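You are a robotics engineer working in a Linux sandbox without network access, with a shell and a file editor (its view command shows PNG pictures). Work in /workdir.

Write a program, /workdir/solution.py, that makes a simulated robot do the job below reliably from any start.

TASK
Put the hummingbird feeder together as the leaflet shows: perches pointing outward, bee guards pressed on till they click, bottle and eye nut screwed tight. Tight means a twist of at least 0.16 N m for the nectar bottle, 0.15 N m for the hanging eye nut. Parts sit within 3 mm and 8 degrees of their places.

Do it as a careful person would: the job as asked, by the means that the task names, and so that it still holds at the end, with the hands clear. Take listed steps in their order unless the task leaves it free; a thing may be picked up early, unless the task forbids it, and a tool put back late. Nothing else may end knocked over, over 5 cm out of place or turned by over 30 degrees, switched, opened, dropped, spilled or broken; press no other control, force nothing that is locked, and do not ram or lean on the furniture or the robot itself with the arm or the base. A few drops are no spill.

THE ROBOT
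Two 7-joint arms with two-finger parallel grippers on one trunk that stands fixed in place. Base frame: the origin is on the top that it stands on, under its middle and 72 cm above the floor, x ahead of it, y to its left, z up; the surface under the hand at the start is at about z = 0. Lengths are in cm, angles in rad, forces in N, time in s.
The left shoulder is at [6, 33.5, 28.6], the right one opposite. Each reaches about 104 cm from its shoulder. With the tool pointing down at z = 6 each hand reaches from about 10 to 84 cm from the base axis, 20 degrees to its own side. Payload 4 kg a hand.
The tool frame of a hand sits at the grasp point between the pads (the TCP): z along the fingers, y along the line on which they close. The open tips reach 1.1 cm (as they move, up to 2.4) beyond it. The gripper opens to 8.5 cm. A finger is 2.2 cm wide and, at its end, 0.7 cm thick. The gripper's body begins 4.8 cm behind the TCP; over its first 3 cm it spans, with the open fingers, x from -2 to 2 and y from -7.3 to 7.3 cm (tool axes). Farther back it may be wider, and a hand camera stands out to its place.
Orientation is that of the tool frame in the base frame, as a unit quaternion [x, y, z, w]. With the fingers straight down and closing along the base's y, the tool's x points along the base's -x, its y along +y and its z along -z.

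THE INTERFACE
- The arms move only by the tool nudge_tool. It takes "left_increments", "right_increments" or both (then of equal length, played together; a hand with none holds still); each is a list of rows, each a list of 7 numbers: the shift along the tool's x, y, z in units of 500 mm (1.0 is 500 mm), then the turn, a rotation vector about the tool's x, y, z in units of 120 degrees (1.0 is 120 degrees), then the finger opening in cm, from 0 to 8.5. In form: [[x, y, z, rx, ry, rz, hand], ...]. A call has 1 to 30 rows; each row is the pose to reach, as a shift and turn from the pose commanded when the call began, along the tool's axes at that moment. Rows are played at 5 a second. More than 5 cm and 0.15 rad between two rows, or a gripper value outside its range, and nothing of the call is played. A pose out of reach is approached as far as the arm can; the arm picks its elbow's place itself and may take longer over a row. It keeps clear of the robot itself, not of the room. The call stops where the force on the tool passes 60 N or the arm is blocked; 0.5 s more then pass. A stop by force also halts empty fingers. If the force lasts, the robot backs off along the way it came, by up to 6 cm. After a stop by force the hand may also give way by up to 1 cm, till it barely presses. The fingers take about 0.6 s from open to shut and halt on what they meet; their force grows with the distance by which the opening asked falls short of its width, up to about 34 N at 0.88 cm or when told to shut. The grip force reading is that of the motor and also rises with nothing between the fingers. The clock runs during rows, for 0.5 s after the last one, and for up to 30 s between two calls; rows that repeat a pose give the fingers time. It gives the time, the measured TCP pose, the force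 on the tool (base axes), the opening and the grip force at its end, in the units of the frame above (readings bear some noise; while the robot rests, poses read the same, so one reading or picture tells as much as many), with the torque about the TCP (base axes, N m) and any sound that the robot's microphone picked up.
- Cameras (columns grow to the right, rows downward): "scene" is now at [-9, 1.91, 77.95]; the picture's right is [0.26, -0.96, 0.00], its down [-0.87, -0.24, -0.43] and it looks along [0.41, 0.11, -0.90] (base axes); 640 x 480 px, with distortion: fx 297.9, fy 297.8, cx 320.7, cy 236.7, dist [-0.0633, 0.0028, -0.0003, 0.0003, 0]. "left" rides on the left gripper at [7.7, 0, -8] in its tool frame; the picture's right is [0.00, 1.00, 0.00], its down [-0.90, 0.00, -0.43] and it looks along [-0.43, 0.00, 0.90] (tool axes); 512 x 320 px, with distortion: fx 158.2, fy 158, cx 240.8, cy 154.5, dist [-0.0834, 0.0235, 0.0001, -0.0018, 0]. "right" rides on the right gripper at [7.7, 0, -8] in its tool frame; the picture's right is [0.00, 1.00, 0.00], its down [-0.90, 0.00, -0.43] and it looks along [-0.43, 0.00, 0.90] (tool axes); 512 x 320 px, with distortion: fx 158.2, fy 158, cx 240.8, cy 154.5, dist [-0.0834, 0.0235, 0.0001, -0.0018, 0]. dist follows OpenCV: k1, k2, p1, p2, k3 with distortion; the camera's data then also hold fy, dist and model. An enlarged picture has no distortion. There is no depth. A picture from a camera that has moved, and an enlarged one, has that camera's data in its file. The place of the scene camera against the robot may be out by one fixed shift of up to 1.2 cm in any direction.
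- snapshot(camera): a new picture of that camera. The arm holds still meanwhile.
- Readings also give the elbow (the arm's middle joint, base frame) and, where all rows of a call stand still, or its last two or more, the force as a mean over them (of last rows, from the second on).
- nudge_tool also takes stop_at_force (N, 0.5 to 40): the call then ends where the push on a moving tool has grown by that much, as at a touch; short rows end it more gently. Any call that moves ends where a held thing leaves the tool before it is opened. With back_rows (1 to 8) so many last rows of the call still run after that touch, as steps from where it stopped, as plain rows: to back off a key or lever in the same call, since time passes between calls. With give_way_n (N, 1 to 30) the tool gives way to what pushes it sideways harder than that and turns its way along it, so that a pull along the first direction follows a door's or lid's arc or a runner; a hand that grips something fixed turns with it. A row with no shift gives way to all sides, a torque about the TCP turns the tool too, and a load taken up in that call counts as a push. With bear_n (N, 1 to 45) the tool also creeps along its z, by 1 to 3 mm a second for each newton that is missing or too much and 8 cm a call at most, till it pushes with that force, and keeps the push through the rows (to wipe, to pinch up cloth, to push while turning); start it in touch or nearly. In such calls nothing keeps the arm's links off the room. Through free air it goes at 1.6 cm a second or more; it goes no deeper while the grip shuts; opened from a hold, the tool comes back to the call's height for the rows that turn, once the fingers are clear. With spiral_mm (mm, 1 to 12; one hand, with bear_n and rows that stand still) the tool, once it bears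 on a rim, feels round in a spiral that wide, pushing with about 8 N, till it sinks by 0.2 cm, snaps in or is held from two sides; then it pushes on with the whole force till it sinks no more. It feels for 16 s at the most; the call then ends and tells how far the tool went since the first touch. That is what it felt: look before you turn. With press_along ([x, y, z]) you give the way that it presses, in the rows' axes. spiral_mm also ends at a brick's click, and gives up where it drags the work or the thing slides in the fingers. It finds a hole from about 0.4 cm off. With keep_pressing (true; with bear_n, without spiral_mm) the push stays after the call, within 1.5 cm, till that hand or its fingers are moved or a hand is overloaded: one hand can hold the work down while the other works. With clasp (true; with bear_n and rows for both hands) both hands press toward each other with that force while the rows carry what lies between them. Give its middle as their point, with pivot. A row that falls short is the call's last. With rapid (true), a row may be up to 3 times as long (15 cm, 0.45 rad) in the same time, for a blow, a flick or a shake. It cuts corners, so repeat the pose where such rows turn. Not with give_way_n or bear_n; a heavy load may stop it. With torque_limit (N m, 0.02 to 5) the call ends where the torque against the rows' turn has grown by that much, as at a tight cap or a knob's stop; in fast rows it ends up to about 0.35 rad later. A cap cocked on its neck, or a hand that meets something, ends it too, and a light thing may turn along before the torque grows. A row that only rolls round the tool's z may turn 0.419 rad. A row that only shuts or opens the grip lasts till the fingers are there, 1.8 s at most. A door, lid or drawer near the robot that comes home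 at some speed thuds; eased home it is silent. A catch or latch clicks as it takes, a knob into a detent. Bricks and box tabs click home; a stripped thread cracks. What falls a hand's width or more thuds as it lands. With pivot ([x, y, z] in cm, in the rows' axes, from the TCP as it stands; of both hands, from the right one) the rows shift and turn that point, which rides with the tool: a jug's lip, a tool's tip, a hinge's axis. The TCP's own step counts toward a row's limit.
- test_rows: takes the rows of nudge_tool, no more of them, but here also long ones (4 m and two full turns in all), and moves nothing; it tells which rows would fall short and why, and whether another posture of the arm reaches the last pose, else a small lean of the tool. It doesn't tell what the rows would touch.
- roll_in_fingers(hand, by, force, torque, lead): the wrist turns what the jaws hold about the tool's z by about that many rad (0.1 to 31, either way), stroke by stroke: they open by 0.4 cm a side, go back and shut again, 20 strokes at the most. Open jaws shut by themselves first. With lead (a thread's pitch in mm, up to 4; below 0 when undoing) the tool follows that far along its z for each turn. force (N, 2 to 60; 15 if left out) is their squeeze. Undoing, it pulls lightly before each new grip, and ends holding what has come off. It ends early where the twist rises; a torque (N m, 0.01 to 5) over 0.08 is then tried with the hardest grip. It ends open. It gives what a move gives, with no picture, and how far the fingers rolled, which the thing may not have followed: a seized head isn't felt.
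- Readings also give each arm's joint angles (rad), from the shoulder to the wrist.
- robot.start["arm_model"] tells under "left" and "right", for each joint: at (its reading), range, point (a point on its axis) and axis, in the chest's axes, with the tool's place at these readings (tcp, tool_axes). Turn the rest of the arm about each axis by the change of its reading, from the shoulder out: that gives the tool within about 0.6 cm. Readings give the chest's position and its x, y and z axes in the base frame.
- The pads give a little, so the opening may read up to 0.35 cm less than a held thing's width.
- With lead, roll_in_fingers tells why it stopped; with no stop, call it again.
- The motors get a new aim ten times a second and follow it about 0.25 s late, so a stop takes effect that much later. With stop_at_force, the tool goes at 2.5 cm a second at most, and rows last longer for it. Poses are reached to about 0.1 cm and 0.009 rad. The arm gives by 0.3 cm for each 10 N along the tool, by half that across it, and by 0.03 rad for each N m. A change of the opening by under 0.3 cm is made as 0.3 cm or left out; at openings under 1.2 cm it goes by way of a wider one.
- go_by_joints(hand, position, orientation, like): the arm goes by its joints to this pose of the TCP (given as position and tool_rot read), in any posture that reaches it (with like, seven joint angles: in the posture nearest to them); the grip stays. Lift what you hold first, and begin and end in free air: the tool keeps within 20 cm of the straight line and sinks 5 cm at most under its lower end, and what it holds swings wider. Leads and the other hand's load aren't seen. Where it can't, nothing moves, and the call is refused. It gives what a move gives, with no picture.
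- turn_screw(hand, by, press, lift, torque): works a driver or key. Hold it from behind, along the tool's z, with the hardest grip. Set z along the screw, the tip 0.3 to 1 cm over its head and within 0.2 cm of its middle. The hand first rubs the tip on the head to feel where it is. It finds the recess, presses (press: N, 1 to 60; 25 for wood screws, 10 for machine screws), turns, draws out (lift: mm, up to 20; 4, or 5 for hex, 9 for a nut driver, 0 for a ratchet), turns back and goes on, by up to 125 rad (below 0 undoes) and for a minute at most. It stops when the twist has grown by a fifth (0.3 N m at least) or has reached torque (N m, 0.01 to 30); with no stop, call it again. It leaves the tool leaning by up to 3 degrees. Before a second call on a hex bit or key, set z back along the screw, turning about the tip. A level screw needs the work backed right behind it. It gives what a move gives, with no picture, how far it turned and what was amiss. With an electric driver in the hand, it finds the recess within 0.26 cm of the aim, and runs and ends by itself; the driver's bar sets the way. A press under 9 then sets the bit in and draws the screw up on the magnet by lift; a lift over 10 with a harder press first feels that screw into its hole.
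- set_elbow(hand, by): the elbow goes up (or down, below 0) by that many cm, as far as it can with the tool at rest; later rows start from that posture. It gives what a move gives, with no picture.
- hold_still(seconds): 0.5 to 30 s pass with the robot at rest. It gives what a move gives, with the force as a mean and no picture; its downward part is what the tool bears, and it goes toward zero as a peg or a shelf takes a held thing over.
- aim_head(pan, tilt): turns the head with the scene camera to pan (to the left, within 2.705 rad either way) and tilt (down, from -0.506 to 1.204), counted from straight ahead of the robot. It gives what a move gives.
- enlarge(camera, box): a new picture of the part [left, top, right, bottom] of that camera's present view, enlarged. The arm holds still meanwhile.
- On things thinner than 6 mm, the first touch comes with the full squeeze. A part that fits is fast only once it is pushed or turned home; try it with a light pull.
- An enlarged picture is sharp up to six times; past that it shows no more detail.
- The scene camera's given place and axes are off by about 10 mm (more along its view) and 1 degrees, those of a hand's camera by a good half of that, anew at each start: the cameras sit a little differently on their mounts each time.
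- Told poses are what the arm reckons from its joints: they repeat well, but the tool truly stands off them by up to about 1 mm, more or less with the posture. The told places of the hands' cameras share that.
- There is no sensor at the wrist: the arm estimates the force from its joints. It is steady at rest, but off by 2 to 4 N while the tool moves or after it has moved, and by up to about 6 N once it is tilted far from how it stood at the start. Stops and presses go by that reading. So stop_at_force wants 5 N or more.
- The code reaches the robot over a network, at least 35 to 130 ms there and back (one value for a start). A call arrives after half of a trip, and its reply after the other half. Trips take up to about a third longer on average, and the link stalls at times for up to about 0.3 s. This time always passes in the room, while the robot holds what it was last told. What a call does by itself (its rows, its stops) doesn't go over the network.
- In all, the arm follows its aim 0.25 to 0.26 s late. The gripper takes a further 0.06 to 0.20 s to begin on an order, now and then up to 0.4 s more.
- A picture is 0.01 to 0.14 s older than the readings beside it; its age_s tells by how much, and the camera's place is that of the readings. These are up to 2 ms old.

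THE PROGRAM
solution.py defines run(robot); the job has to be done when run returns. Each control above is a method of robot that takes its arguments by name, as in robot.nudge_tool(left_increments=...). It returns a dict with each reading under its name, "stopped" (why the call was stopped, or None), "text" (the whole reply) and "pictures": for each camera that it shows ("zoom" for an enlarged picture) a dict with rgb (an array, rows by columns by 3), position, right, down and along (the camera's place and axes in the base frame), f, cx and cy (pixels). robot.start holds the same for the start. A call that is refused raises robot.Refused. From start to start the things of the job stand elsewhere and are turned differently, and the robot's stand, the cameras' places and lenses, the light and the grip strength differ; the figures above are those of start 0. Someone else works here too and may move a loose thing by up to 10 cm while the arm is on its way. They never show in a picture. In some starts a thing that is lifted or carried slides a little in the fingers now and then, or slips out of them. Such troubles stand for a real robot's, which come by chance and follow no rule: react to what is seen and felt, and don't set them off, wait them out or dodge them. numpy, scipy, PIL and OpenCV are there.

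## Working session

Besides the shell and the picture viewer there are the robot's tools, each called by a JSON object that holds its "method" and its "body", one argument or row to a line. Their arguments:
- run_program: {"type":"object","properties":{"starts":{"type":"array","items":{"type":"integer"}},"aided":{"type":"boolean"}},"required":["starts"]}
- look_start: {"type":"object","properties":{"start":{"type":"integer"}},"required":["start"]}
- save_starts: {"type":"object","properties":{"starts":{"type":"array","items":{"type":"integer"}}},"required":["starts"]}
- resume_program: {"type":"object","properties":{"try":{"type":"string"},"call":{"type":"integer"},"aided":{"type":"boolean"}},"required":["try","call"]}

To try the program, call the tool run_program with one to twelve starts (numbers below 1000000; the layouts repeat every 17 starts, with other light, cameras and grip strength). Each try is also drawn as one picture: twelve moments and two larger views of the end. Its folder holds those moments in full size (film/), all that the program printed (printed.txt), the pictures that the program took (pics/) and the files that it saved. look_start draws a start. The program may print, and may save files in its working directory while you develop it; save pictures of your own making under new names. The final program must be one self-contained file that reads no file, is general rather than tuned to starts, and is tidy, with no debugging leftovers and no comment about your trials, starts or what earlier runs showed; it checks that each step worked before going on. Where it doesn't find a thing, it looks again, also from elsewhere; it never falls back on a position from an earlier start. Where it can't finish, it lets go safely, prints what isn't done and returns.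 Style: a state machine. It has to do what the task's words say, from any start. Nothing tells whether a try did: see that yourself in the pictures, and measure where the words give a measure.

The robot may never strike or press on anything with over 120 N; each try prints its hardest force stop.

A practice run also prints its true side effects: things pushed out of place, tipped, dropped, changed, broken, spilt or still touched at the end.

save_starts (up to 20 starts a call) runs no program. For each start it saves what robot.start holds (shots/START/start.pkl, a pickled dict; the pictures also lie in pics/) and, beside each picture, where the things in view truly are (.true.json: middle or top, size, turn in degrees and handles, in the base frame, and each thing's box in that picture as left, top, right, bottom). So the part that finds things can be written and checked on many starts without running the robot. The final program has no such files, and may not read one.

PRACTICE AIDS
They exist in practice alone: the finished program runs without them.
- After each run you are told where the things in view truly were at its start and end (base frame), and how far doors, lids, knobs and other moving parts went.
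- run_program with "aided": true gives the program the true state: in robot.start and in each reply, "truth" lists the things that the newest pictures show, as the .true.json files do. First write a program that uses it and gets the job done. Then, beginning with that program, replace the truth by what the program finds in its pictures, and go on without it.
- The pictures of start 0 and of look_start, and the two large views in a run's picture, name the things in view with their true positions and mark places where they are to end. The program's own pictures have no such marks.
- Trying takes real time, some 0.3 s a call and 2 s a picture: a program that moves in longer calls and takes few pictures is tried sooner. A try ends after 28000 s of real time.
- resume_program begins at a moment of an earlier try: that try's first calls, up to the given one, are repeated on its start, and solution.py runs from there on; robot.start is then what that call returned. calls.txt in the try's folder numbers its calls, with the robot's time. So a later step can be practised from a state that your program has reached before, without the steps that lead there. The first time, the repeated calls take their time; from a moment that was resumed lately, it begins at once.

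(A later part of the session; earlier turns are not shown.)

```bash
cd /workdir && cat src/h_world.py src/i_plan.py
```

```text
# ---------------------------------------------------------------- what is known about the table

CEILING = 105.0
FURNITURE = (LEAFLET, RACK, STAND)


def ball_room(balls, obstacles, limit):
    """For each ball its clearance from a set of balls, up to a limit."""
    centres, radii = balls[:, :3], balls[:, 3]
    outside = norm(np.clip(obstacles[:, :3], centres.min(axis=0), centres.max(axis=0)) - obstacles[:, :3])
    near = obstacles[outside < obstacles[:, 3] + radii.max() + limit]
    return (cdist(centres, near[:, :3]) - near[:, 3]).min(axis=1, initial=np.inf) - radii


def lies_over(upper, lower):
    """How many points of one thing lie straight above points of another."""
    above, below = upper.cloud, lower.cloud
    distance, nearest = cKDTree(below[:, :2]).query(above[:, :2], distance_upper_bound=0.6 * lower.kind.spacing)
    hit = np.isfinite(distance)
    return np.sum(above[hit, 2] > below[nearest[hit], 2] + 0.1) * upper.kind.spacing ** 2


class World:
    """The table, the feeder as far as it is built, and the other things."""

    def __init__(self):
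        self.table, self.wall, self.feeder, self.things = None, np.inf, [], []
        self.hints, self.cells, self.visits = [], np.zeros((0, 3)), np.zeros(0)

    @property
    def basin(self):
        return self.feeder[0]

    @property
    def loose(self):
        return [thing for thing in self.things if thing.kind in PARTS]

    def all_but(self, *things):
        return [thing for thing in (*self.feeder, *self.things) if thing not in things]

    def of(self, kind):
        return [thing for thing in self.things if thing.kind is kind]

    def set_table(self, table, leaflet, shoulders):
        """Takes the table with its y axis toward the wall, which is behind the leaflet."""
        if table.pose[:3, 1] @ leaflet.pose[:3, 0] < 0:
            table.pose = table.pose @ turn(Z * PI)
        self.table = table
        self.wall = max(TABLE_SIZE[1] / 2 - 1.5, carry(inverse(table.pose), shoulders)[:, 1].max() + 8.5)
        self.things = [leaflet] + [thing for thing in self.things if thing.kind is not LEAFLET]

    def clearance(self, balls, obstacles, skip=(), limit=0.5, floor=1.0):
        """The least clearance of each set of balls from the room, the things and some other balls.

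        Height above the table counts with the weight `floor`.
        """
        flat = balls.reshape(-1, 4)
        centres, radii = flat[:, :3], flat[:, 3]
        room = np.minimum(floor * (centres[:, 2] - radii - 0.1) + radii, CEILING - centres[:, 2])
        if self.table:
            local = carry(inverse(self.table.pose), centres)
            beyond = (np.abs(local[:, :2]) - TABLE_SIZE / 2).max(axis=1)
            room = np.minimum(room, np.maximum(20 - beyond, centres[:, 2] - 33))
            room = np.minimum(room, 6 * (self.wall - local[:, 1] - radii) + radii)
        room = np.minimum(room - radii, ball_room(flat, obstacles, limit))
        low, high = centres.min(axis=0), centres.max(axis=0)
        for thing in self.all_but(*skip):
            reach = radii + thing.doubt + limit
            if norm(np.clip(thing.middle, low, high) - thing.middle) < thing.solid.radius + reach.max():
                room = np.minimum(room, thing.distance(centres, reach) - radii - thing.doubt)
        return np.minimum(room.reshape(balls.shape[:-1]).min(axis=-1), limit)

    def riders(self, part):
        """The loose things that would be lifted with a part."""
        return [thing for thing in neighbours(self.loose, part.middle, part.solid.radius)
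                if thing is not part and lies_over(thing, part) > max(0.4, lies_over(part, thing))]

    def in_sight(self, view, points, besides=None):
        """Which points a view shows."""
        points = np.atleast_2d(points)
        solids = [*shapes(self.all_but(besides)), *view.screens]
        return view.open_to(points) & ~hidden(view, view.local(points), solids)

    def track(self, view, thing, reach=0.5):
        """Refits a thing close to its known pose; tells whether it is still there."""
        others = neighbours(self.all_but(thing), thing.middle, thing.solid.radius + 8)
        near = view.around(thing.middle, thing.solid.radius + reach + 1, 60 / thing.solid.radius + 10)
        trial = Thing(thing.kind, thing.pose)
        slide(near, trial, reach, others)
        fit([trial.expect(SNUG)], [near], reaches_for(near, trial, 0.12), others)
        trial.score = rate(near, trial, others)
        if trial.score > 0.8 * GOOD:
            thing.pose, thing.score, thing.doubt = trial.pose, trial.score, doubt_in(view, thing)
        return trial.score > 0.8 * GOOD

    def observe(self, view, kinds=BY_SIZE):
        """Brings what is known about the things up to date with a view."""
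        if len(self.cells) and view.screens:
            self.visits += 0.5 * self.in_sight(view, self.cells) * (norm(self.cells - view.pose[:3, 3]) < 45)
        stale = []
        for thing in list(self.things):
            if thing.kind in kinds and self.in_sight(view, thing.cloud[::len(thing.solid.cloud) // 30], thing).mean() > 0.6:
                if thing.doubt > 0.3 or filled(view, thing, self.all_but(thing)) < 0.5:
                    stale.append(thing)
        self.things = [thing for thing in self.things if thing not in stale]
        self.hints = [(kind, spot) for kind, spot in self.hints if kind not in kinds or not self.in_sight(view, spot)[0]]
        for kind in kinds:
            for old in [thing for thing in stale if thing.kind is kind]:
                new = recognise(view, kind, old.middle, old.doubt + 0.4, self.all_but(), [old.pose] if kind in FURNITURE else [], 3)
                if new and new.score > GOOD and not clashes(new, self.all_but()):
                    old.pose, old.score, old.doubt = new.pose, new.score, doubt_in(view, new)
                    self.things.append(old)
                elif kind in FURNITURE:
                    self.things.append(old)
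            if sum(thing.kind is kind for thing in self.feeder) < kind.count:
                found, odd = discover(view, kind, self.all_but(), self.table)
                self.hints += [(kind, spot) for spot in odd]
                self.admit(view, kind, found)

    def admit(self, view, kind, found):
        """Adds new things of a kind, and forgets the least certain ones if there are too many."""
        for thing in found:
            thing.doubt = doubt_in(view, thing)
        known = sorted(found + self.of(kind), key=lambda thing: (thing.doubt, -thing.score))
        room = kind.count - sum(thing.kind is kind for thing in self.feeder)
        self.things = [thing for thing in self.things if thing.kind is not kind] + known[:room]
        self.hints += [(kind, thing.middle) for thing in known[room:]]

    def refit_feeder(self, view, others, reach, spread):
        """The motion that takes the feeder to where a view shows it, and how well it fits there."""
        others = [*neighbours(self.things, self.basin.middle, 20), *others]
        trial = [Thing(thing.kind, thing.pose) for thing in self.feeder]
        outlines = [Outline(view, thing, [other for other in (*others, *trial) if other is not thing]) for thing in trial]
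        guide = max(outlines, key=lambda outline: outline.weight.sum() * outline.thing.solid.radius ** 0.5)
        middle = carry(guide.thing.pose, guide.points).mean(axis=0) if len(guide.points) else guide.thing.middle
        moved = view.on_level(view.project(middle) + guide.best_shift(reach * view.scale(middle))[1], middle[2])
        displace(trial, shift(moved - middle))
        trial[0].expect(spread).belief = shift(*trial[0].pose[:2, 3], 0) @ turn(Z * heading(trial[0].pose))
        fit(trial[:1], [view], reaches_for(view, guide.thing, 0.15), others, riders=trial[1:])
        return trial[0].pose @ inverse(self.basin.pose), guide.thing.score, trial[0].score

    def track_feeder(self, view, others=()):
        """Refits the feeder as a whole, close to its known pose; tells whether it is still there."""
        motion, score, basin_score = self.refit_feeder(view, others, 0.6, FLAT)
        found = score > 0.4 and basin_score > 0.36
        if found:
            displace(self.feeder, motion)
        return found

    def find_feeder(self, view, others=()):
        """Looks for the feeder farther afield, should it have been moved; tells whether it is found."""
        if self.track_feeder(view, others):
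            return True
        before, spots = self.basin.pose, grid(self.basin.middle, 14, 0.5)
        riders = [(thing.kind, (inverse(before) @ thing.pose).round(6)) for thing in self.feeder[1:]]
        basin = find_basin(view, spots[on_table(self.table, spots, 5)], [*self.things, *others], riders)
        if not basin or basin.score < 0.33:
            return False

        def merit(pose):
            tops = [Thing(kind, pose @ seat) for kind, seat in riders if seat[:2, 3].any()]
            return sum(filled(view, top, self.things) for top in tops) - 0.1 * gap(pose, before)[1]

        motion = max((basin.pose @ twin for twin in BASIN.twins), key=merit) @ inverse(before)
        displace(self.feeder, motion)
        if self.track_feeder(view, others) or not view.screens:
            return True
        displace(self.feeder, inverse(motion))
        return False


def doubt_in(view, thing):
    """How far off a pose may be that was found in a view."""
    return 0.9 if not view.screens else 0.5 if view.scale(thing.middle) < 14 else 0.15


# ---------------------------------------------------------------- planning

LIFT, MARGIN = 6.0, 2.0
GAPS = (0.3, 0.55, 0.9)


class Grasps:
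    """All the ways to hold a part of some kind, as tool poses in the part's frame."""

    def __init__(self, kind):
        sides, depths = (values.ravel() for values in np.meshgrid(
            np.arange(-0.9, 1.0, 0.3), (-0.1, 0.15, 0.3, 0.45, 0.6, 0.8, 1.1, 1.5, 2.0)))
        part, records = Thing(kind, np.eye(4)), []
        for grip, roll in itertools.product(kind.grips, np.arange(36) * 10 * DEG):
            across = unit(cross(grip.axis, Z if abs(grip.axis[2]) < 0.99 else X))
            centre = frame(np.column_stack([across, grip.axis, cross(across, grip.axis)]), grip.places.mean(axis=0))
            centre, tip = centre @ turn(Y * roll), tip_reach(grip.width)
            tools = centre @ np.array([shift(side, 0, depth - tip) for side, depth in zip(sides, depths)])
            places = carry(inverse(centre), grip.places)
            inside = np.minimum(1.1 - np.abs(places[:, 0] - sides[:, None]), depths[:, None] - places[:, 2])
            quality = (0.8 * ramp(inside, -0.1, 0.25) + 0.2 * ramp(inside, 0.25, 0.9)).mean(axis=1)
            balls = moved_balls(tools, hand_balls(round(grip.width + 2 * GAPS[0], 1))).reshape(-1, 4)
            room = (part.distance(balls[:, :3], balls[:, 3] + 0.2) - balls[:, 3]).reshape(len(tools), -1).min(axis=1)
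            wider = carry(inverse(centre), kind.solid.cloud)
            wider = wider[np.abs(wider[:, 1]) > grip.width / 2 + 0.12]
            room[((np.abs(wider[:, 0] - sides[:, None]) < 1.2) & (np.abs(wider[:, 2] - depths[:, None] + 1.9) < 2)).any(axis=1)] = 0
            family = len(records)
            records += [(tools[k], quality[k], grip.width, grip.exact, family)
                        for k in np.flatnonzero((room > 0.1) & (quality > 0.3))]
        self.tools, self.quality, self.widths, self.exact, self.families = map(np.array, zip(*records))
        slant = angle(carry(self.tools, [(7.7, 0, -8)])[:, 0], Z)
        self.blindness = np.maximum(np.abs(slant - 32 * DEG) - 15 * DEG, 0)
        marks = np.array([[(x, y * (width / 2 + 1.05), tip_reach(width)) for x in (-1.1, 1.1) for y in (-1, 1)]
                          + [(0, 0, -11.6), (-4, 0, -10.8), (8.4, 0, -9.6)] for width in self.widths])
        self.marks = np.float32(marks @ np.swapaxes(self.tools[:, :3, :3], 1, 2) + self.tools[:, None, :3, 3])

    def screen(self, chain, poses, floor, index):
        """For part poses and grasps: whether the arm may reach with the hand above a floor, and the tool's lean."""
        tools = self.tools[index]
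        heights = np.float32(poses[:, 2, :3]) @ self.marks[index].reshape(-1, 3).T
        heights = (heights.reshape(len(poses), len(index), 7) - np.float32([0, 0, 0, 0, 4.6, 2.2, 2.5])).min(axis=2)
        reached = chain.within_reach(carry(poses, tools[:, :3, 3] - chain.hand * tools[:, :3, 2]))
        lean = np.arccos(np.clip(-poses[:, 2, :3] @ tools[:, :3, 2].T, -1, 1))
        return reached & (heights + poses[:, 2, 3:] > floor + 0.16), lean


grasps_of = functools.lru_cache(None)(Grasps)


class Goal:
    """Poses, any of which would do for a part; with `step`, they are seats on the feeder."""

    def __init__(self, poses, step=None, costs=0.0):
        self.poses, self.step, self.costs = np.array(poses), step, costs + np.zeros(len(poses))
        self.floor = self.poses[0, 2, 3] if step else 0.0
        self.lean = step.lean if step else PI / 2

    def way_up(self, tool, kind):
        """The corners of the way from the tool's pose at the goal to where it hovers before."""
        if not self.step:
            return [shift(Z * LIFT) @ tool]
        above = shift(Z * (self.step.entry + 3)) @ tool
        return [above, shift(-unit(tool[:3, 0] * (1, 1, 0)) * min(kind.girth + 1, 8)) @ above]


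class Visit:
    """A call of the hand at a tool pose, with its postures backed off empty and raised with the part."""

    def __init__(self, tool, opening, backed, raised):
        self.tool, self.opening, self.backed, self.raised = tool, opening, backed, raised


class Plan:
    """How an arm takes a part to a goal. The part is expected to turn by `twist` as the fingers shut."""

    def __init__(self, arm, grasp, width, twist, goal, pick, place):
        self.arm, self.grasp, self.width, self.twist = arm, grasp, width, twist
        self.goal, self.pick, self.place = goal, pick, place
        self.end = place.tool @ inverse(grasp)


def twisted(part, twist):
    return turn_about(Z * twist, part.middle) @ part.pose


def effort(chain, q, reference):
    """The cost of postures: the way there, and how awkward they are."""
    way = np.abs(q - reference)
    return (way.max(axis=-1) + way.mean(axis=-1) + np.abs(q[..., 2]) + 0.3 * np.abs(q[..., 4])
            + 0.8 * (q[..., 5] * reference[5] < 0) + 2 * np.maximum(0.3 - np.abs(q[..., 5]), 0)
            + 4 * np.maximum(0.3 - chain.slack(q), 0))


class Pilot:
    """Plans the arms' motions among the things, and moves them through free air."""

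    def __init__(self, body, world):
        self.body, self.world, self.random = body, world, np.random.default_rng(0)

    def room(self, arm, q, opening, load=(), skip=(), limit=0.5, other=PARK, floor=1.0):
        """The clearance of an arm's postures; `load` holds balls in the tool frame."""
        tools, points, _ = arm.chain.forward(q)
        hand = moved_balls(tools, np.vstack([hand_balls(round(opening, 1)), *load]))
        links, mate = link_balls(points), arm.other.balls(other)
        upper = links[:, :6]
        folded = norm(hand[:, :, None, :3] - upper[:, None, :, :3]) - hand[:, :, None, 3] - upper[:, None, :, 3]
        lower = np.hstack([hand, links[:, 6:]])
        return np.min([self.world.clearance(lower, np.vstack([self.body.trunk, mate]), skip, limit, floor),
                       self.world.clearance(upper, np.vstack([MAST, arm.other.column, mate]), skip, limit),
                       folded.min(axis=(1, 2))], axis=0)

    def escapes(self, arm, q):
        """A posture, and some others above and behind it."""
        tool, result = arm.chain.forward(q)[0], [q]
        for height, back in ((7, 0), (0, 12), (14, 5), (30, 0)):
            path, able = arm.chain.follow(q, between(tool, shift(Z * height) @ tool @ shift(0, 0, -back), 3.5))
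            result.append(path[-1] if able else q - np.eye(7)[1] * (height + back / 3) / 70)
        return result

    def routes(self, arm, goal):
        """Lists of postures that lead to a goal by straight and free joint moves, the shortest first."""
        ends = np.array([arm.q, goal])

        def room(q):
            return self.room(arm, q, arm.width, arm.cargo, limit=MARGIN + 0.1, other=arm.other.q, floor=0.28)

        tight, tips = room(ends), arm.chain.forward(ends)[0][:, :3, 3]
        nodes = [*self.escapes(arm, ends[0]), *self.escapes(arm, ends[1])]
        middle = (nodes[4] + nodes[9]) / 2
        detours = [np.r_[middle[0], PARK[1:6], middle[6]], *(middle + self.random.normal(0, 0.35, (14, 7)))]
        nodes += [q for q in detours if arm.chain.slack(q) > 0.1]

        @functools.lru_cache(None)
        def free(a, b):
            q = np.linspace(nodes[a], nodes[b], int(np.abs(nodes[b] - nodes[a]).max() / 0.025) + 2)
            away = cdist(arm.chain.forward(q)[0][:, :3, 3], tips)
            need = np.minimum((tight - 0.25 + 0.13 * np.maximum(away - 4, 0)).min(axis=1), MARGIN)
            return all((room(q[part]) >= need[part]).all() for part in (np.s_[::6], np.s_[:]))

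        chains = [list(dict.fromkeys([0, a, *via, b, 5])) for a in range(5) for b in range(5, 10)
                  for via in [[], *([k] for k in range(10, len(nodes)))]]
        heights = arm.chain.forward(nodes)[0][:, 2, 3] * bool(arm.load)
        chains.sort(key=lambda chain: heights[chain].max() / 25
                    + sum(0.3 + np.abs(nodes[b] - nodes[a]).max() for a, b in zip(chain, chain[1:])))
        return ([nodes[k] for k in chain] for chain in chains
                if free(chain[-2], 5) and all(map(free, chain, chain[1:])))

    def pieces(self, arm, a, b):
        """Splits a joint move until the tool keeps near the straight line of each piece."""
        tips = arm.chain.forward(np.linspace(a, b, 9))[0][:, :3, 3]
        if norm(tips - np.linspace(tips[0], tips[-1], 9)).max() < 13 and tips[:, 2].min() > tips[[0, -1], 2].min() - 3:
            return [b]
        return self.pieces(arm, a, (a + b) / 2) + self.pieces(arm, (a + b) / 2, b)

    def travel(self, arm, goal):
        """Takes an arm to a posture; tells whether there was a way."""
        for _ in range(3):
            route = next(self.routes(arm, goal), None)
            if route is None:
                return False
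            for q in [q for a, b in zip(route, route[1:]) for q in self.pieces(arm, a, b)]:
                stopped = np.abs(arm.q - q).max() > 0.005 and arm.swing_to(q)["stopped"]
                if stopped or arm.lost_load:
                    raise Trouble(f"the {arm.name} arm was stopped on its way: {stopped}")
                if np.abs(arm.q - q).max() > 0.15:
                    break
            else:
                return True
        return False

    def park(self, arm):
        if not arm.parked and not self.travel(arm, np.r_[PARK[:6], arm.q[6]]):
            raise Trouble(f"the {arm.name} arm finds no way back")

    def go(self, arm, goal):
        self.park(arm.other)
        if not self.travel(arm, goal):
            raise Trouble(f"the {arm.name} arm finds no way to its goal")

    def face(self, arm, point, earlier=(), besides=()):
        """Takes a hand's camera to a good view of a point, unlike the earlier camera poses; tells if it did."""
        self.park(arm.other)
        sight = np.array([-np.sin(12 * DEG), 0, np.cos(12 * DEG)])
        choices = list(itertools.product((24, 31, 40, 52), np.arange(12) * PI / 6, np.array([-62, -48, -35, -12, 10, 30]) * DEG))
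        tools = np.array([shift(point) @ pointing(azimuth, lean) @ shift(-distance * sight - arm.mount[:3, 3])
                          for distance, azimuth, lean in choices])
        distance, _, lean = np.transpose(choices)
        cameras = tools @ arm.mount
        cost = (distance - 24) / 8 + np.abs(np.abs(lean + 12 * DEG) - 23 * DEG) * 2
        for camera in earlier:
            cost += 2 * np.exp(-(angle(cameras[:, :3, 0], camera[:3, 0]) / 1.2) ** 2)
            cost += 2 * np.exp(-(angle(cameras[:, :3, 3] - point, camera[:3, 3] - point) / 0.4) ** 2)
        line = point + unit(cameras[:, None, :3, 3] - point) * np.r_[2.5:10:1.0, 10:24:2.0][:, None]
        blocked = self.world.clearance(np.pad(line, ((0, 0), (0, 0), (0, 1)), constant_values=0.5), self.body.trunk, besides) < 0
        index, q = arm.chain.postures(tools, (0.0, 0.6, -0.6))
        order = np.argsort((cost + 5 * blocked)[index] + 0.6 * effort(arm.chain, q, arm.q))
        free = (k for batch in np.array_split(order, len(order) // 20 + 1) if len(batch)
                for k in batch[self.room(arm, q[batch], arm.width, arm.cargo, limit=3) > 2.5])
        return any(self.travel(arm, q[k]) for k in itertools.islice(free, 6))

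    def leeway(self, arm, q, axis, opening, skip):
        """How far the tool can turn from a posture about an upright axis: counter-clockwise and clockwise."""
        tool, spans = arm.chain.forward(q)[0], []
        for way in (Z, -Z):
            path = arm.chain.follow(q, [turn_about(way * a, axis) @ tool for a in np.arange(1, 36) * 0.15])[0]
            free = (self.room(arm, path, opening, skip=skip) > -0.05) & (arm.chain.slack(path) > 0.03) & (np.abs(path[:, 6]) < 2.75)
            spans.append(0.15 * np.cumprod(free).sum())
        return spans

    def stand_over(self, arms, tools, opening, skip, rise, turning=0.0):
        """Takes a hand to a height over one of the tool poses, with room for turning; returns the arm and that pose."""
        for arm in arms:
            index, q = arm.chain.postures(tools, (0.0, 0.45, -0.45))
            raised, able = arm.chain.follow(q, [shift(Z * rise * share) @ np.array(tools)[index] for share in (0.3, 0.6, 1)])
            for k in np.argsort(effort(arm.chain, q, arm.q) + 0.5 * bool(turning) * q[:, 6])[:12]:
                if (able[k] and self.room(arm, np.vstack([q[k], raised[:, k]]), opening, skip=skip).min() > -0.05
                        and (not turning or sum(self.leeway(arm, q[k], tools[0][:3, 3], opening, skip)) > turning)):
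                    arm.grip(opening)
                    self.go(arm, raised[-1, k])
                    return arm, tools[index[k]]
        raise Trouble("no hand can stand over the feeder")

    def widest_gaps(self, tools, widths, skip):
        """For each tool pose the widest free gap between pad and part, or 0 if there is none."""
        gaps, index = np.zeros(len(tools)), np.arange(len(tools))
        for gap in GAPS:
            if len(index):
                balls = np.array([moved_balls(tools[k], hand_balls(round(widths[k] + 2 * gap, 1))) for k in index])
                index = index[self.world.clearance(balls, self.body.trunk, skip, 0.1) > 0]
                gaps[index] = gap
        return gaps

    def visit(self, arm, tool, width, gap, load, way_up, skip, reference):
        """The best visit to a tool pose, if there is any."""
        chain, opening = arm.chain, max(width + 2 * gap, 1.3)
        q = chain.postures([tool])[1]
        if not len(q):
            return None
        backed, able = chain.follow(q, between(tool, tool @ shift(0, 0, -BACK), 1.25))
        raised, fit_to = chain.follow(q, [pose for a, b in zip([tool, *way_up], way_up) for pose in between(a, b, 1.25)])
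        for k in np.argsort(effort(chain, q, reference)):
            if (able[k] and fit_to[k] and self.room(arm, np.vstack([q[k], backed[:, k]]), opening, skip=skip).min() > -0.05
                    and self.room(arm, raised[:, k], width, skip=skip).min() > -0.05
                    and self.room(arm, raised[-3:, k], width, [load], skip).min() > 0):
                return Visit(tool, opening, backed[-1, k], raised[-1, k])
        return None

    def placing(self, arm, kind, grasp, width, goal, skip, reference):
        """The best visit that takes a part in a given grasp to a goal, if there is any."""
        tools = goal.poses @ grasp
        lean = angle(tools[:, :3, 2], -Z)
        able = (lean < goal.lean) & arm.chain.within_reach(tools[:, :3, 3] - arm.chain.hand * tools[:, :3, 2])
        able &= moved_balls(tools, finger_balls(width))[..., 2].min(axis=1) > goal.floor + 0.45
        cost = 0.6 * lean ** 3 + goal.costs + 0.03 * angle(tools[:, :3, 0], arm.chain.forward(reference)[0][:3, 0])
        tools = tools[able][np.argsort(cost[able])[:32]]
        gaps, load = self.widest_gaps(tools, np.full(len(tools), width), skip), moved_balls(inverse(grasp), kind.balls)
        visits = (self.visit(arm, tools[k], width, gaps[k], load, goal.way_up(tools[k], kind), skip, reference)
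                  for k in np.flatnonzero(gaps)[:5])
        return next(filter(None, visits), None)

    def transfer(self, arm, part, goal, skip=(), twist=0.0):
        """A plan for an arm to take a part to a goal with one grasp, if there is any."""
        kind, start, skip = part.kind, twisted(part, twist), (part, *skip)
        spin = turn(Z * np.arctan2(start[2, 1], start[2, 0]) * (kind.period < FIFTH and abs(start[2, 2]) < 0.95))
        grasps = grasps_of(kind)
        index = np.flatnonzero(grasps.exact | (goal.step is None))
        able, lean = grasps.screen(arm.chain, (start @ spin)[None], max(part.cloud[:, 2].min(), -0.05), index)
        index = index[able[0]]
        score = grasps.quality[index] + 0.1 * grasps.exact[index] - 0.1 * lean[able] - 0.4 * lean[able] ** 3
        score -= grasps.blindness[index] * bool(goal.step)
        able, lean = grasps.screen(arm.chain, goal.poses @ spin, goal.floor, index)
        picks = start @ spin @ grasps.tools[index]
        score += np.where(able & (lean < goal.lean), -0.1 * lean - 0.6 * lean ** 3 - goal.costs[:, None], -np.inf).max(axis=0)
        score += self.random.uniform(0, 0.02, len(index)) - 0.02 * angle(picks[:, :3, 0], arm.pose[:3, 0])
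        order = np.argsort(-score)[:min(np.isfinite(score).sum(), 3000)]
        widths, families, failures = grasps.widths[index], grasps.families[index], collections.Counter()
        for batch in np.array_split(order, len(order) // 150 + 1):
            gaps = self.widest_gaps(picks[batch], widths[batch], skip)
            for k, gap in sorted(zip(batch, gaps), key=lambda pair: -score[pair[0]] - 0.3 * pair[1]):
                if gap < GAPS[-1 if twist else 0] or failures[families[k]] >= 10 or len(failures) > 40:
                    continue
                grasp = spin @ grasps.tools[index[k]]
                load = moved_balls(inverse(grasp), kind.balls)
                pick = self.visit(arm, picks[k], widths[k], gap, load, [shift(Z * LIFT) @ picks[k]], skip, arm.q)
                place = pick and self.placing(arm, kind, grasp, widths[k], goal, skip, pick.raised)
                if place:
                    return Plan(arm, grasp, widths[k], twist, goal, pick, place)
                failures[families[k]] += 2 if pick else 5
        return None

    def in_the_way(self, plan, part):
        """The loose things that a plan would touch."""
        balls = np.vstack([moved_balls(visit.tool @ shift(0, 0, -back), hand_balls(round(visit.opening, 1)))
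                           for visit in (plan.pick, plan.place) for back in (0, BACK)]
                          + [moved_balls(plan.end, part.kind.balls)])
        return [thing for thing in self.world.loose if thing is not part
                and (thing.distance(balls[:, :3], balls[:, 3] + 1) - balls[:, 3]).min() < thing.doubt]

    def clear_spots(self, arm, part, count=2):
        """Places on the table with room all round, where this arm and, if possible, the other one can work."""
        spots = grid((35, 0), 66, 3)
        spots = spots[on_table(self.world.table, spots, 10) & (norm(spots - self.world.basin.middle) > 19 + part.solid.radius)]
        balls = np.column_stack([spots[:, :2], np.full(len(spots), 13.0), np.zeros(len(spots))])
        room = np.min([ball_room(balls, self.body.trunk, 20) - 5]
                      + [thing.distance(spots, 20.0) - 6 * (thing.kind is LEAFLET) for thing in self.world.all_but(part)]
                      + [norm(spots - spot) + 1 for _, spot in self.world.hints], axis=0) - part.solid.radius
        strain = [np.maximum(np.abs(norm(spots[:, :2] - one.chain.shoulder[:2]) - 50) - 10, 0) for one in (arm, arm.other)]
        cost = (0.3 * strain[0] + 0.1 * strain[1] + 0.03 * norm(spots - self.world.basin.middle)
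                + 0.5 * np.maximum(10 - room, 0) + 50 * (room < 2.5) + self.random.uniform(0, 0.5, len(spots)))
        chosen = []
        for _ in range(count):
            chosen.append(spots[cost.argmin()])
            cost[norm(spots - chosen[-1]) < 9] = np.inf
        return chosen

    def resting_places(self, arm, part):
        """Goals that lay a part in a clear spot: in its handiest rest, tipped from that more and more, or as it is."""
        kind, spots = part.kind, self.clear_spots(arm, part)
        for lies in (*kind.drops, [kind.at_rest(part.pose)[0]]):
            lies = [kind.lowered(shift(-carry(lie, kind.solid.middle)) @ lie) for lie in lies]
            poses = np.array([shift(spot) @ turn(Z * yaw) @ lie for spot in spots for yaw in np.arange(8) * PI / 4 for lie in lies])
            yield Goal([*poses, *shift(Z * 0.7) @ poses], costs=np.repeat([0, 0.35], len(poses)))

    def set_aside(self, arms, part, skip=()):
        """A plan that lays a part in a clear spot, the handiest way up that can be had."""
        goals = [list(self.resting_places(arm, part)) for arm in arms]
        tries = [(arm, goal, 0) for rank in zip(*goals) for arm, goal in zip(arms, rank)]
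        tries += [(arm, own[-1], twist) for twist in (0.25, -0.25, 0.5, -0.5) for arm, own in zip(arms, goals) if part.kind is PERCH]
        return next(filter(None, (self.transfer(arm, part, goal, skip, twist) for arm, goal, twist in tries)), None)
```

```bash
cd /workdir && cat tmp/devtail.py build.py off.py tmp/x4.py vm.py lg.py; cat src/a_frames.py
```

```text
# ================================================================ DEV HARNESS
import time, pickle, io, sys, traceback, base64, zlib
np.set_printoptions(precision=2,suppress=True,linewidth=200)
KINDS={k.name:k for k in (*BY_SIZE,BASIN,LEAFLET,TABLE)}
class Pk(pickle.Pickler):
    def persistent_id(s,o):
        if isinstance(o,Kind): return ('kind',o.name)
        if isinstance(o,Step): return ('step',o.kind.name)
        if isinstance(o,Solid):
            for k in KINDS.values():
                if k.solid is o: return ('solid',k.name)
        if isinstance(o,(Spy,View)): return ('none',0)
        if isinstance(o,type) and o.__name__ in ('Job','Body','Arm','World','Pilot','Thing','Eye','Chain','Plan','Goal','Visit'): return ('cls',o.__name__)
class Up(pickle.Unpickler):
    def persistent_load(s,p):
        t,n=p
        return {'kind':lambda:KINDS[n],'solid':lambda:KINDS[n].solid,'step':lambda:[x for x in STEPS if x.kind.name==n][0],'none':lambda:None,'cls':lambda:globals()[n]}[t]()
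def dumps(job):
    job.body.reading={k:v for k,v in job.body.reading.items() if k not in('pictures','arm_model','truth')}
    f=io.BytesIO(); Pk(f).dump(job); return f.getvalue()
def loads(b): return Up(io.BytesIO(b)).load()
class D: t0=time.time(); job=None; pending=[]; out=None; n=0; log=[]; cps=[]; draw=True
def say(*a):
    print(*[f'{x:.2f}' if isinstance(x,(float,np.floating)) else x for x in a],file=D.out); D.out.flush()
def overlay(view,things):
    im=view.rgb[:,:,::-1].clip(0,255).astype(np.uint8).copy()
    for b in things:
        if view.local(b.middle)[2]<2 or not view.shows(view.project(b.middle),-b.solid.radius*view.scale(b.middle)): continue
        o=Outline(view,b,[c for c in things if c is not b],500)
        if not len(o.points): continue
        px=o.locate()[1]
        for (x,y),r in zip(np.rint(px).astype(int),o.rim): im[y,x]=(255,0,255) if r else (255,120,0)
        cv2.putText(im,f'{b.kind.name.split()[-1][:2]}{b.score*100:.0f}',tuple(np.clip(px.max(0),10,view.size-[35,3]).astype(int).tolist()),0,.38,(255,0,0),1)
    return im
def flush():
    while D.pending and D.draw:
        n,v=D.pending.pop(0); j=D.job
        try:
            im=overlay(v,j.world.all_but()+[a.load for a in j.body.arms if a.load]+([j.world.table] if j.world.table and not v.screens else []))
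            cv2.putText(im,f'{n} {D.state}',(2,12),0,.4,(0,255,255),1); cv2.imwrite(f'v{n:04d}.jpg',im)
        except Exception as e: say('overlay',repr(e))
class Spy:
    def __init__(s,robot): s._r=robot; s.start=robot.start; s.Refused=robot.Refused
    def __getattr__(s,name):
        def f(**k):
            flush()
            try: r=getattr(s._r,name)(**k)
            except s.Refused as e:
                say('  REFUSED',name,str(e)[:300]); D.log.append((D.n,name,k,str(e))); raise
            D.n+=1
            D.log.append((D.n,name,k,{a:({c:{x:y for x,y in p.items() if x!='rgb'} for c,p in b.items()} if a=='pictures' else b) for a,b in r.items() if a!='truth'}))
            extra={a:b for a,b in r.items() if not a.startswith(('left_','right_','left j','right j','chest','head','stopped in')) and a not in('time','text','pictures','stopped','truth')}
            if name!='enlarge' and (r['stopped'] or extra): say('  ',D.n,name,(r['stopped'] or '')[:110],str(extra)[:400] if extra else '')
            return r
        return f
def after(cls,name,fn):
    old=getattr(cls,name)
    def new(*a,**k):
        t=time.process_time(); r=old(*a,**k); fn(r,time.process_time()-t,*a,**k); return r
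    setattr(cls,name,new)
def p6(T): return np.r_[T[:3,3],rotvec(T[:3,:3])/DEG]
def att(T): return f'{T[:3,3]} tilt {np.arccos(np.clip(T[2,2],-1,1))/DEG:.0f}'
after(Arm,'photograph',lambda r,t,*a:D.pending.append((D.n,r)))
after(Body,'overview',lambda r,t,*a:D.pending.append((D.n,r)))
after(Pilot,'transfer',lambda r,t,s,arm,part,goal,skip=(),twist=0:say('   transfer',arm.name,'seat' if goal.step else 'aside',len(skip),twist,t,
      r and f'lean {angle(r.pick.tool[:3,2],-Z)/DEG:.0f}>{angle(r.place.tool[:3,2],-Z)/DEG:.0f} w {r.width} open {r.pick.opening:.1f} {r.place.opening:.1f} to {att(r.end)}'))
def wrapd(cls,name,get,label):
    old=getattr(cls,name)
    def new(*a,**k):
        A=get(*a).copy(); r=old(*a,**k); B=get(*a); say('  ',D.n,name,r,label(A,B,*a)); return r
    setattr(cls,name,new)
dl=lambda A,B:np.r_[B[:3,3]-A[:3,3],rotvec(B[:3,:3]@A[:3,:3].T)/DEG]
wrapd(World,'track',lambda s,v,t,*a:t.pose,lambda A,B,s,v,t,*a:f'{dl(A,B)} z {t.cloud[:,2].min():.2f} s {t.score:.2f}')
after(World,'refit_feeder',lambda r,t,*a:setattr(D,'rf',r[1:]))
wrapd(World,'track_feeder',lambda s,*a:s.basin.pose,lambda A,B,s,*a:f'{dl(A,B)} s {np.array(D.rf)}')
after(World,'refit_feeder',lambda r,t,s,v,o,reach,spread:spread is SLIDING and say('    local',carry(r[0],v.focus[0])-v.focus[0],r[1],r[2]))
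def rd(arm,tag):
    say('    ',D.n,tag,'p',arm.pose[:3,3],'q7',arm.q[6],'F',arm.read('contact_force'),'T',np.array2string(arm.read('ft_torque'),precision=3),'w',arm.read('grip_width'))
def dz(arm):
    j=D.job
    if arm.load and j.plan.goal.step and D.state=='insert': return (arm.pose@arm.hold)[:3,3]-j.seat_near(j.plan.end)[:3,3]
_bear=Arm.bear
def bear(s,force,poses=(),**k):
    a=dz(s); r=_bear(s,force,poses,**k)
    if 'spiral_mm' in k: say('    spiral',a,'->',dz(s))
    return r
Arm.bear=bear
_rel=Arm.release
def release(s,o):
    if dz(s) is not None: say('    release at',dz(s))
    _rel(s,o)
Arm.release=release
_fit=fit
def fit(things,*a,**k):
    _fit(things,*a,**k); D.lastfit=things[0]
after(Job,'is_seated',lambda r,t,s,arm,part:say('  ',D.n,'seated',r,dl(part.pose,part.kind.twin_near(D.lastfit.pose,part.pose)),'s',D.lastfit.score,'seen',D.lastfit.seen))
wrapd(Arm,'measure_load',lambda s,*a:s.hold,lambda A,B,s,*a:f'{dl(A,B)} s {s.load.score:.2f} w {s.read("grip_width")} y {carry(B,s.load.solid.middle)[1]:.2f}')
def state_line(j,name):
    flush(); D.state=name
    D.cps.append((D.n,name,dumps(j)))
    p=j.part
    say(f'[{len(D.cps)-1}] #{D.n} t={j.body.reading["time"]:.0f} cpu={time.process_time():.0f} w={time.time()-D.t0:.0f} {name}',f'{p.kind.name} {att(p.pose)} s {p.score:.2f}' if p and name in('look','make_plan') else '')
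def save():
    pickle.dump((D.log,D.cps),open('log.pkl','wb'))
def devrun(j,state):
    while state:
        state_line(j,state.__name__)
        if state.__name__=='choose': save()
        try: state=state()
        except Trouble as e:
            say('TROUBLE',e); print('Trouble:',e)
            j.troubles+=1
            state=j.recover if j.troubles<getattr(D,"most",8) else j.give_up
        if j.body.reading['time']>getattr(D,'limit',2600) or time.time()-D.t0>getattr(D,'wall',4500): say('LIMIT'); print('LIMIT'); break
        if hasattr(D,'stop') and state and D.stop(j,state.__name__): break
    state_line(j,'end')
RESUME=None
def setup(job): pass
def run(robot):
    D.out=open('log.txt','w'); spy=Spy(robot)
    try:
        if RESUME:
            D.n,name,b=RESUME; job=D.job=loads(zlib.decompress(base64.b64decode(b))); job.body.robot=spy; job.body.reading.update(robot.start)
        else:
            job=D.job=Job(spy); name='survey'
        setup(job); devrun(job,getattr(job,name))
    except Exception:
        say(traceback.format_exc()); print(traceback.format_exc()[-600:])
    save()
"""build.py [final] [extra files...] [resume RUN CP]"""
import sys,pickle,base64,zlib
from dev import source
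a=sys.argv[1:]; s=source()
if 'final' not in a:
    s+=open('tmp/devtail.py').read()
    for f in a:
        if f.endswith('.py'): s+='\n'+open(f).read()
    if 'resume' in a:
        i=a.index('resume'); n,name,b=pickle.load(open(f'runs/{a[i+1]}/log.pkl','rb'))[1][int(a[i+2])]
        s+=f'\nRESUME=({n},{name!r},{base64.b64encode(zlib.compress(b))!r})\n'; print('resume at call',n,name)
compile(s,'solution.py','exec'); open('solution.py','w').write(s); print(len(s.splitlines()),'lines')
"""Offline access to dev runs: exec(open('off.py').read())"""
from dev import *
exec(compile(source()+open('/workdir/tmp/devtail.py').read(),'/workdir/tmp/_sol.py','exec'),globals()); open('/workdir/tmp/_sol.py','w').write(source()+open('/workdir/tmp/devtail.py').read()); draw.g=globals()
D.out=sys.stdout; D.draw=False
class Run:
    def __init__(s,name):
        s.dir=glob.glob(f'/workdir/runs/{name}*')[0]; s.log,s.cps=pickle.load(open(s.dir+'/log.pkl','rb'))
        s.calls={n:(nm,k,r) for n,nm,k,r in s.log if not isinstance(r,str)}
        s.files=sorted(glob.glob(s.dir+'/pics/*zoom.png')); s.shots=[n for n,(nm,k,r) in s.calls.items() if nm=='enlarge']
    def job(s,n):
        return loads([c for c in s.cps if c[0]<n][-1][2])
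    def cp(s,k): return loads(s.cps[k][2])
    def reading(s,n):
        d={}
        for m in range(max(n-4,min(s.calls)),n+1): d.update(s.calls[m][2])
        return d
    def view(s,n,job=None):
        job=job or s.job(n); nm,k,r=s.calls[n]; p=dict(r['pictures']['zoom']); f=s.files[s.shots.index(n)]
        assert abs(json.load(open(f[:-4]+'.json'))['f']-p['f'])<1,'index'
        p['rgb']=cv2.imread(f)[:,:,::-1]; job.body.reading.update(s.reading(n))
        arm=job.body.arms[HANDS.index(k['camera'])]; job.body.enlarge=lambda *a:p
        return arm.photograph(np.zeros(3),1),arm
def setup(job):
    job.todo=[(st,se) for st in STEPS for se in st.seats[:1] if st.kind in (COVER,GUARD,FLOWER,BOTTLE,MOAT,NUT)]
    D.limit=1250; D.wall=2400; D.most=5
def spun(self,arm,most):
    w=self.world; view=arm.photograph(w.basin.middle,11); near=view.around(w.basin.middle,12,14)
    others=[*w.feeder[1:]]; res=[]
    for a in np.arange(-0.05,most+0.1,0.05):
        m=turn_about(-Z*a,w.basin.middle); b=Thing(BASIN,m@w.basin.pose)
        res.append((slide(near,b,0.5,[Thing(t.kind,m@t.pose) for t in others]),a,b.pose))
    s,a,p=max(res,key=lambda r:r[0]); h=heading(w.basin.pose)
    displace(w.feeder,p@inverse(w.basin.pose)); ok=w.track_feeder(view)
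    return wrap(h-heading(w.basin.pose),2*PI)
def twist(self,arm,axis,span):
    rd(arm,'shut'); st=D.__dict__.get('st') or {}; D.st=st; k=self.part.kind.name; st.setdefault(k,0.0)
    n=int(np.ceil(span/0.7))
    for i in range(n):
        p0=arm.pose; r=arm.bear(11,arm.orbit(axis,span/n),keep_pressing=True); d=-rotvec(arm.pose[:3,:3]@p0[:3,:3].T)[2]; st[k]+=d
        rd(arm,f'tot {st[k]:.2f}')
        if st[k]>(9 if self.part.kind is BOTTLE else 3):
            a=spun(self,arm,d); say('      spun',a)
            if a>0.12:
                for F in (4,8,12,18,4,8,12,18):
                    if abs(arm.q[6])>2.75: break
                    arm.bear(F,[arm.pose]*5,keep_pressing=True); rd(arm,f'F{F} still')
                    arm.bear(F,arm.orbit(axis,0.15,0.03),keep_pressing=True); rd(arm,f'F{F} turn'); self.body.call('hold_still',seconds=1.0); rd(arm,f'F{F} rest'); say('      spun',spun(self,arm,0.15))
                arm.grip(arm.width+1); self.body.rest(); rd(arm,'open')
                return True
    return False
Job.twist=twist
"""vm.py RUN cols scale n... : montage of overlays (n) or raw pictures (rN)"""
import sys,glob,cv2
from mont import mont
r=glob.glob(f'runs/{sys.argv[1]}*')[0]; ims=[]
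for n in sys.argv[4:]:
    im=cv2.imread(f'{r}/pics/{int(n[1:]):03d}_zoom.png' if n[0]=='r' else f'{r}/v{int(n):04d}.jpg')
    if im is None: print('no',n); continue
    if im.shape[1]>700: im=cv2.resize(im,None,fx=.45,fy=.45,interpolation=cv2.INTER_AREA)
    ims.append(im)
mont(ims,'tmp/a.png',int(sys.argv[2]),float(sys.argv[3]))
"""lg.py RUN from to : calls"""
import sys,pickle,glob,numpy as np
np.set_printoptions(precision=2,suppress=True,linewidth=200)
L=pickle.load(open(glob.glob(f'runs/{sys.argv[1]}*')[0]+'/log.pkl','rb'))[0]
for n,name,k,r in L:
    if int(sys.argv[2])<=n<=int(sys.argv[3]) and name!='enlarge':
        h=k.get('hand') or ('left' if 'left_increments' in k else 'right' if 'right_increments' in k else None)
        if isinstance(r,str): print(n,name,'REFUSED',h,np.array(k.get('position',0)),np.array(k.get('like',0))); continue
        if h is None: continue
        g=lambda x:np.array(r[f'{h}_{x}'])
        print(n,name[:5],h,f't {r["time"]}','p',g('position'),'q',g('joint angles'),'F',g('contact_force'),'w',g('grip_width'),g('grasp_force'),(k[h+'_increments'][-1][6],len(k[h+'_increments'])) if h+'_increments' in k else '',(r['stopped'] or '')[:30])
"""Assembles the hummingbird feeder in the leaflet's order.

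Lengths are in cm, angles in rad; poses are 4 x 4 matrices in the base frame.
"""
import collections
import contextlib
import copy
import functools
import itertools

import cv2
import numpy as np
from scipy.optimize import least_squares
from scipy.spatial import cKDTree
from scipy.spatial.distance import cdist
from scipy.spatial.transform import Rotation

PI = np.pi
DEG = PI / 180
X, Y, Z = np.eye(3)
HANDS = ("left", "right")


class Trouble(Exception):
    """A step did not work out; the state machine decides what comes next."""


# ---------------------------------------------------------------- frames

def frame(rot=None, pos=None):
    pose = np.eye(4)
    if rot is not None:
        pose[:3, :3] = rot
    if pos is not None:
        pose[:3, 3] = pos
    return pose


def shift(x, y=None, z=None):
    return frame(pos=x if y is None else (x, y, z))


def turn(vector):
    return frame(Rotation.from_rotvec(vector).as_matrix())


def turn_about(vector, point):
    return shift(point) @ turn(vector) @ shift(-np.asarray(point))


def inverse(pose):
    return np.linalg.inv(pose)


def carry(pose, points):
    """Points given in the frame (or frames) `pose`, in the base frame."""
    return np.asarray(points, float) @ np.swapaxes(pose[..., :3, :3], -1, -2) + (
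        pose[..., None, :3, 3] if pose.ndim > 2 else pose[:3, 3])


def norm(vector):
    return np.sqrt(np.einsum("...i,...i", vector, vector))


def unit(vector):
    vector = np.asarray(vector, float)
    return vector / np.maximum(norm(vector), 1e-12)[..., None]


def cross(a, b):
    a, b = np.asarray(a), np.asarray(b)
    return a[..., [1, 2, 0]] * b[..., [2, 0, 1]] - a[..., [2, 0, 1]] * b[..., [1, 2, 0]]


def rotvec(rot):
    return Rotation.from_matrix(rot).as_rotvec()


def gap(a, b):
    """Distance and angle between two poses."""
    return norm(a[:3, 3] - b[:3, 3]), norm(rotvec(a[:3, :3].T @ b[:3, :3]))


def angle(a, b):
    return np.arccos(np.clip(np.sum(unit(a) * unit(b), axis=-1), -1, 1))


def wrap(value, period=2 * PI):
    return (value + period / 2) % period - period / 2


def swing(a, b):
    """The least rotation that takes direction a to direction b."""
    axis = cross(a, b)
    if norm(axis) < 1e-9:
        axis = cross(a, X if abs(unit(a)[0]) < 0.9 else Y)
    return turn(unit(axis) * angle(a, b))


def blend(a, b, share):
    """The pose that lies a share of the way from a to b."""
    rot = Rotation.from_rotvec(share * rotvec(a[:3, :3].T @ b[:3, :3])).as_matrix()
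    return frame(a[:3, :3] @ rot, a[:3, 3] + share * (b[:3, 3] - a[:3, 3]))


def between(a, b, step, turn_step=0.12):
    """Evenly spaced poses after a, up to b."""
    length, twist = gap(a, b)
    count = int(max(1, np.ceil(length / step - 1e-6), np.ceil(twist / turn_step - 1e-6)))
    return [blend(a, b, (k + 1) / count) for k in range(count)]


def heading(pose):
    return np.arctan2(pose[1, 0], pose[0, 0])


def pointing(azimuth, lean=0.0):
    """Tool orientation with the fingers leaning from straight down toward the azimuth.

    For a positive lean the camera is underneath, for a negative one on top.
    """
    return turn(Z * azimuth) @ turn(Y * (PI - lean))
```

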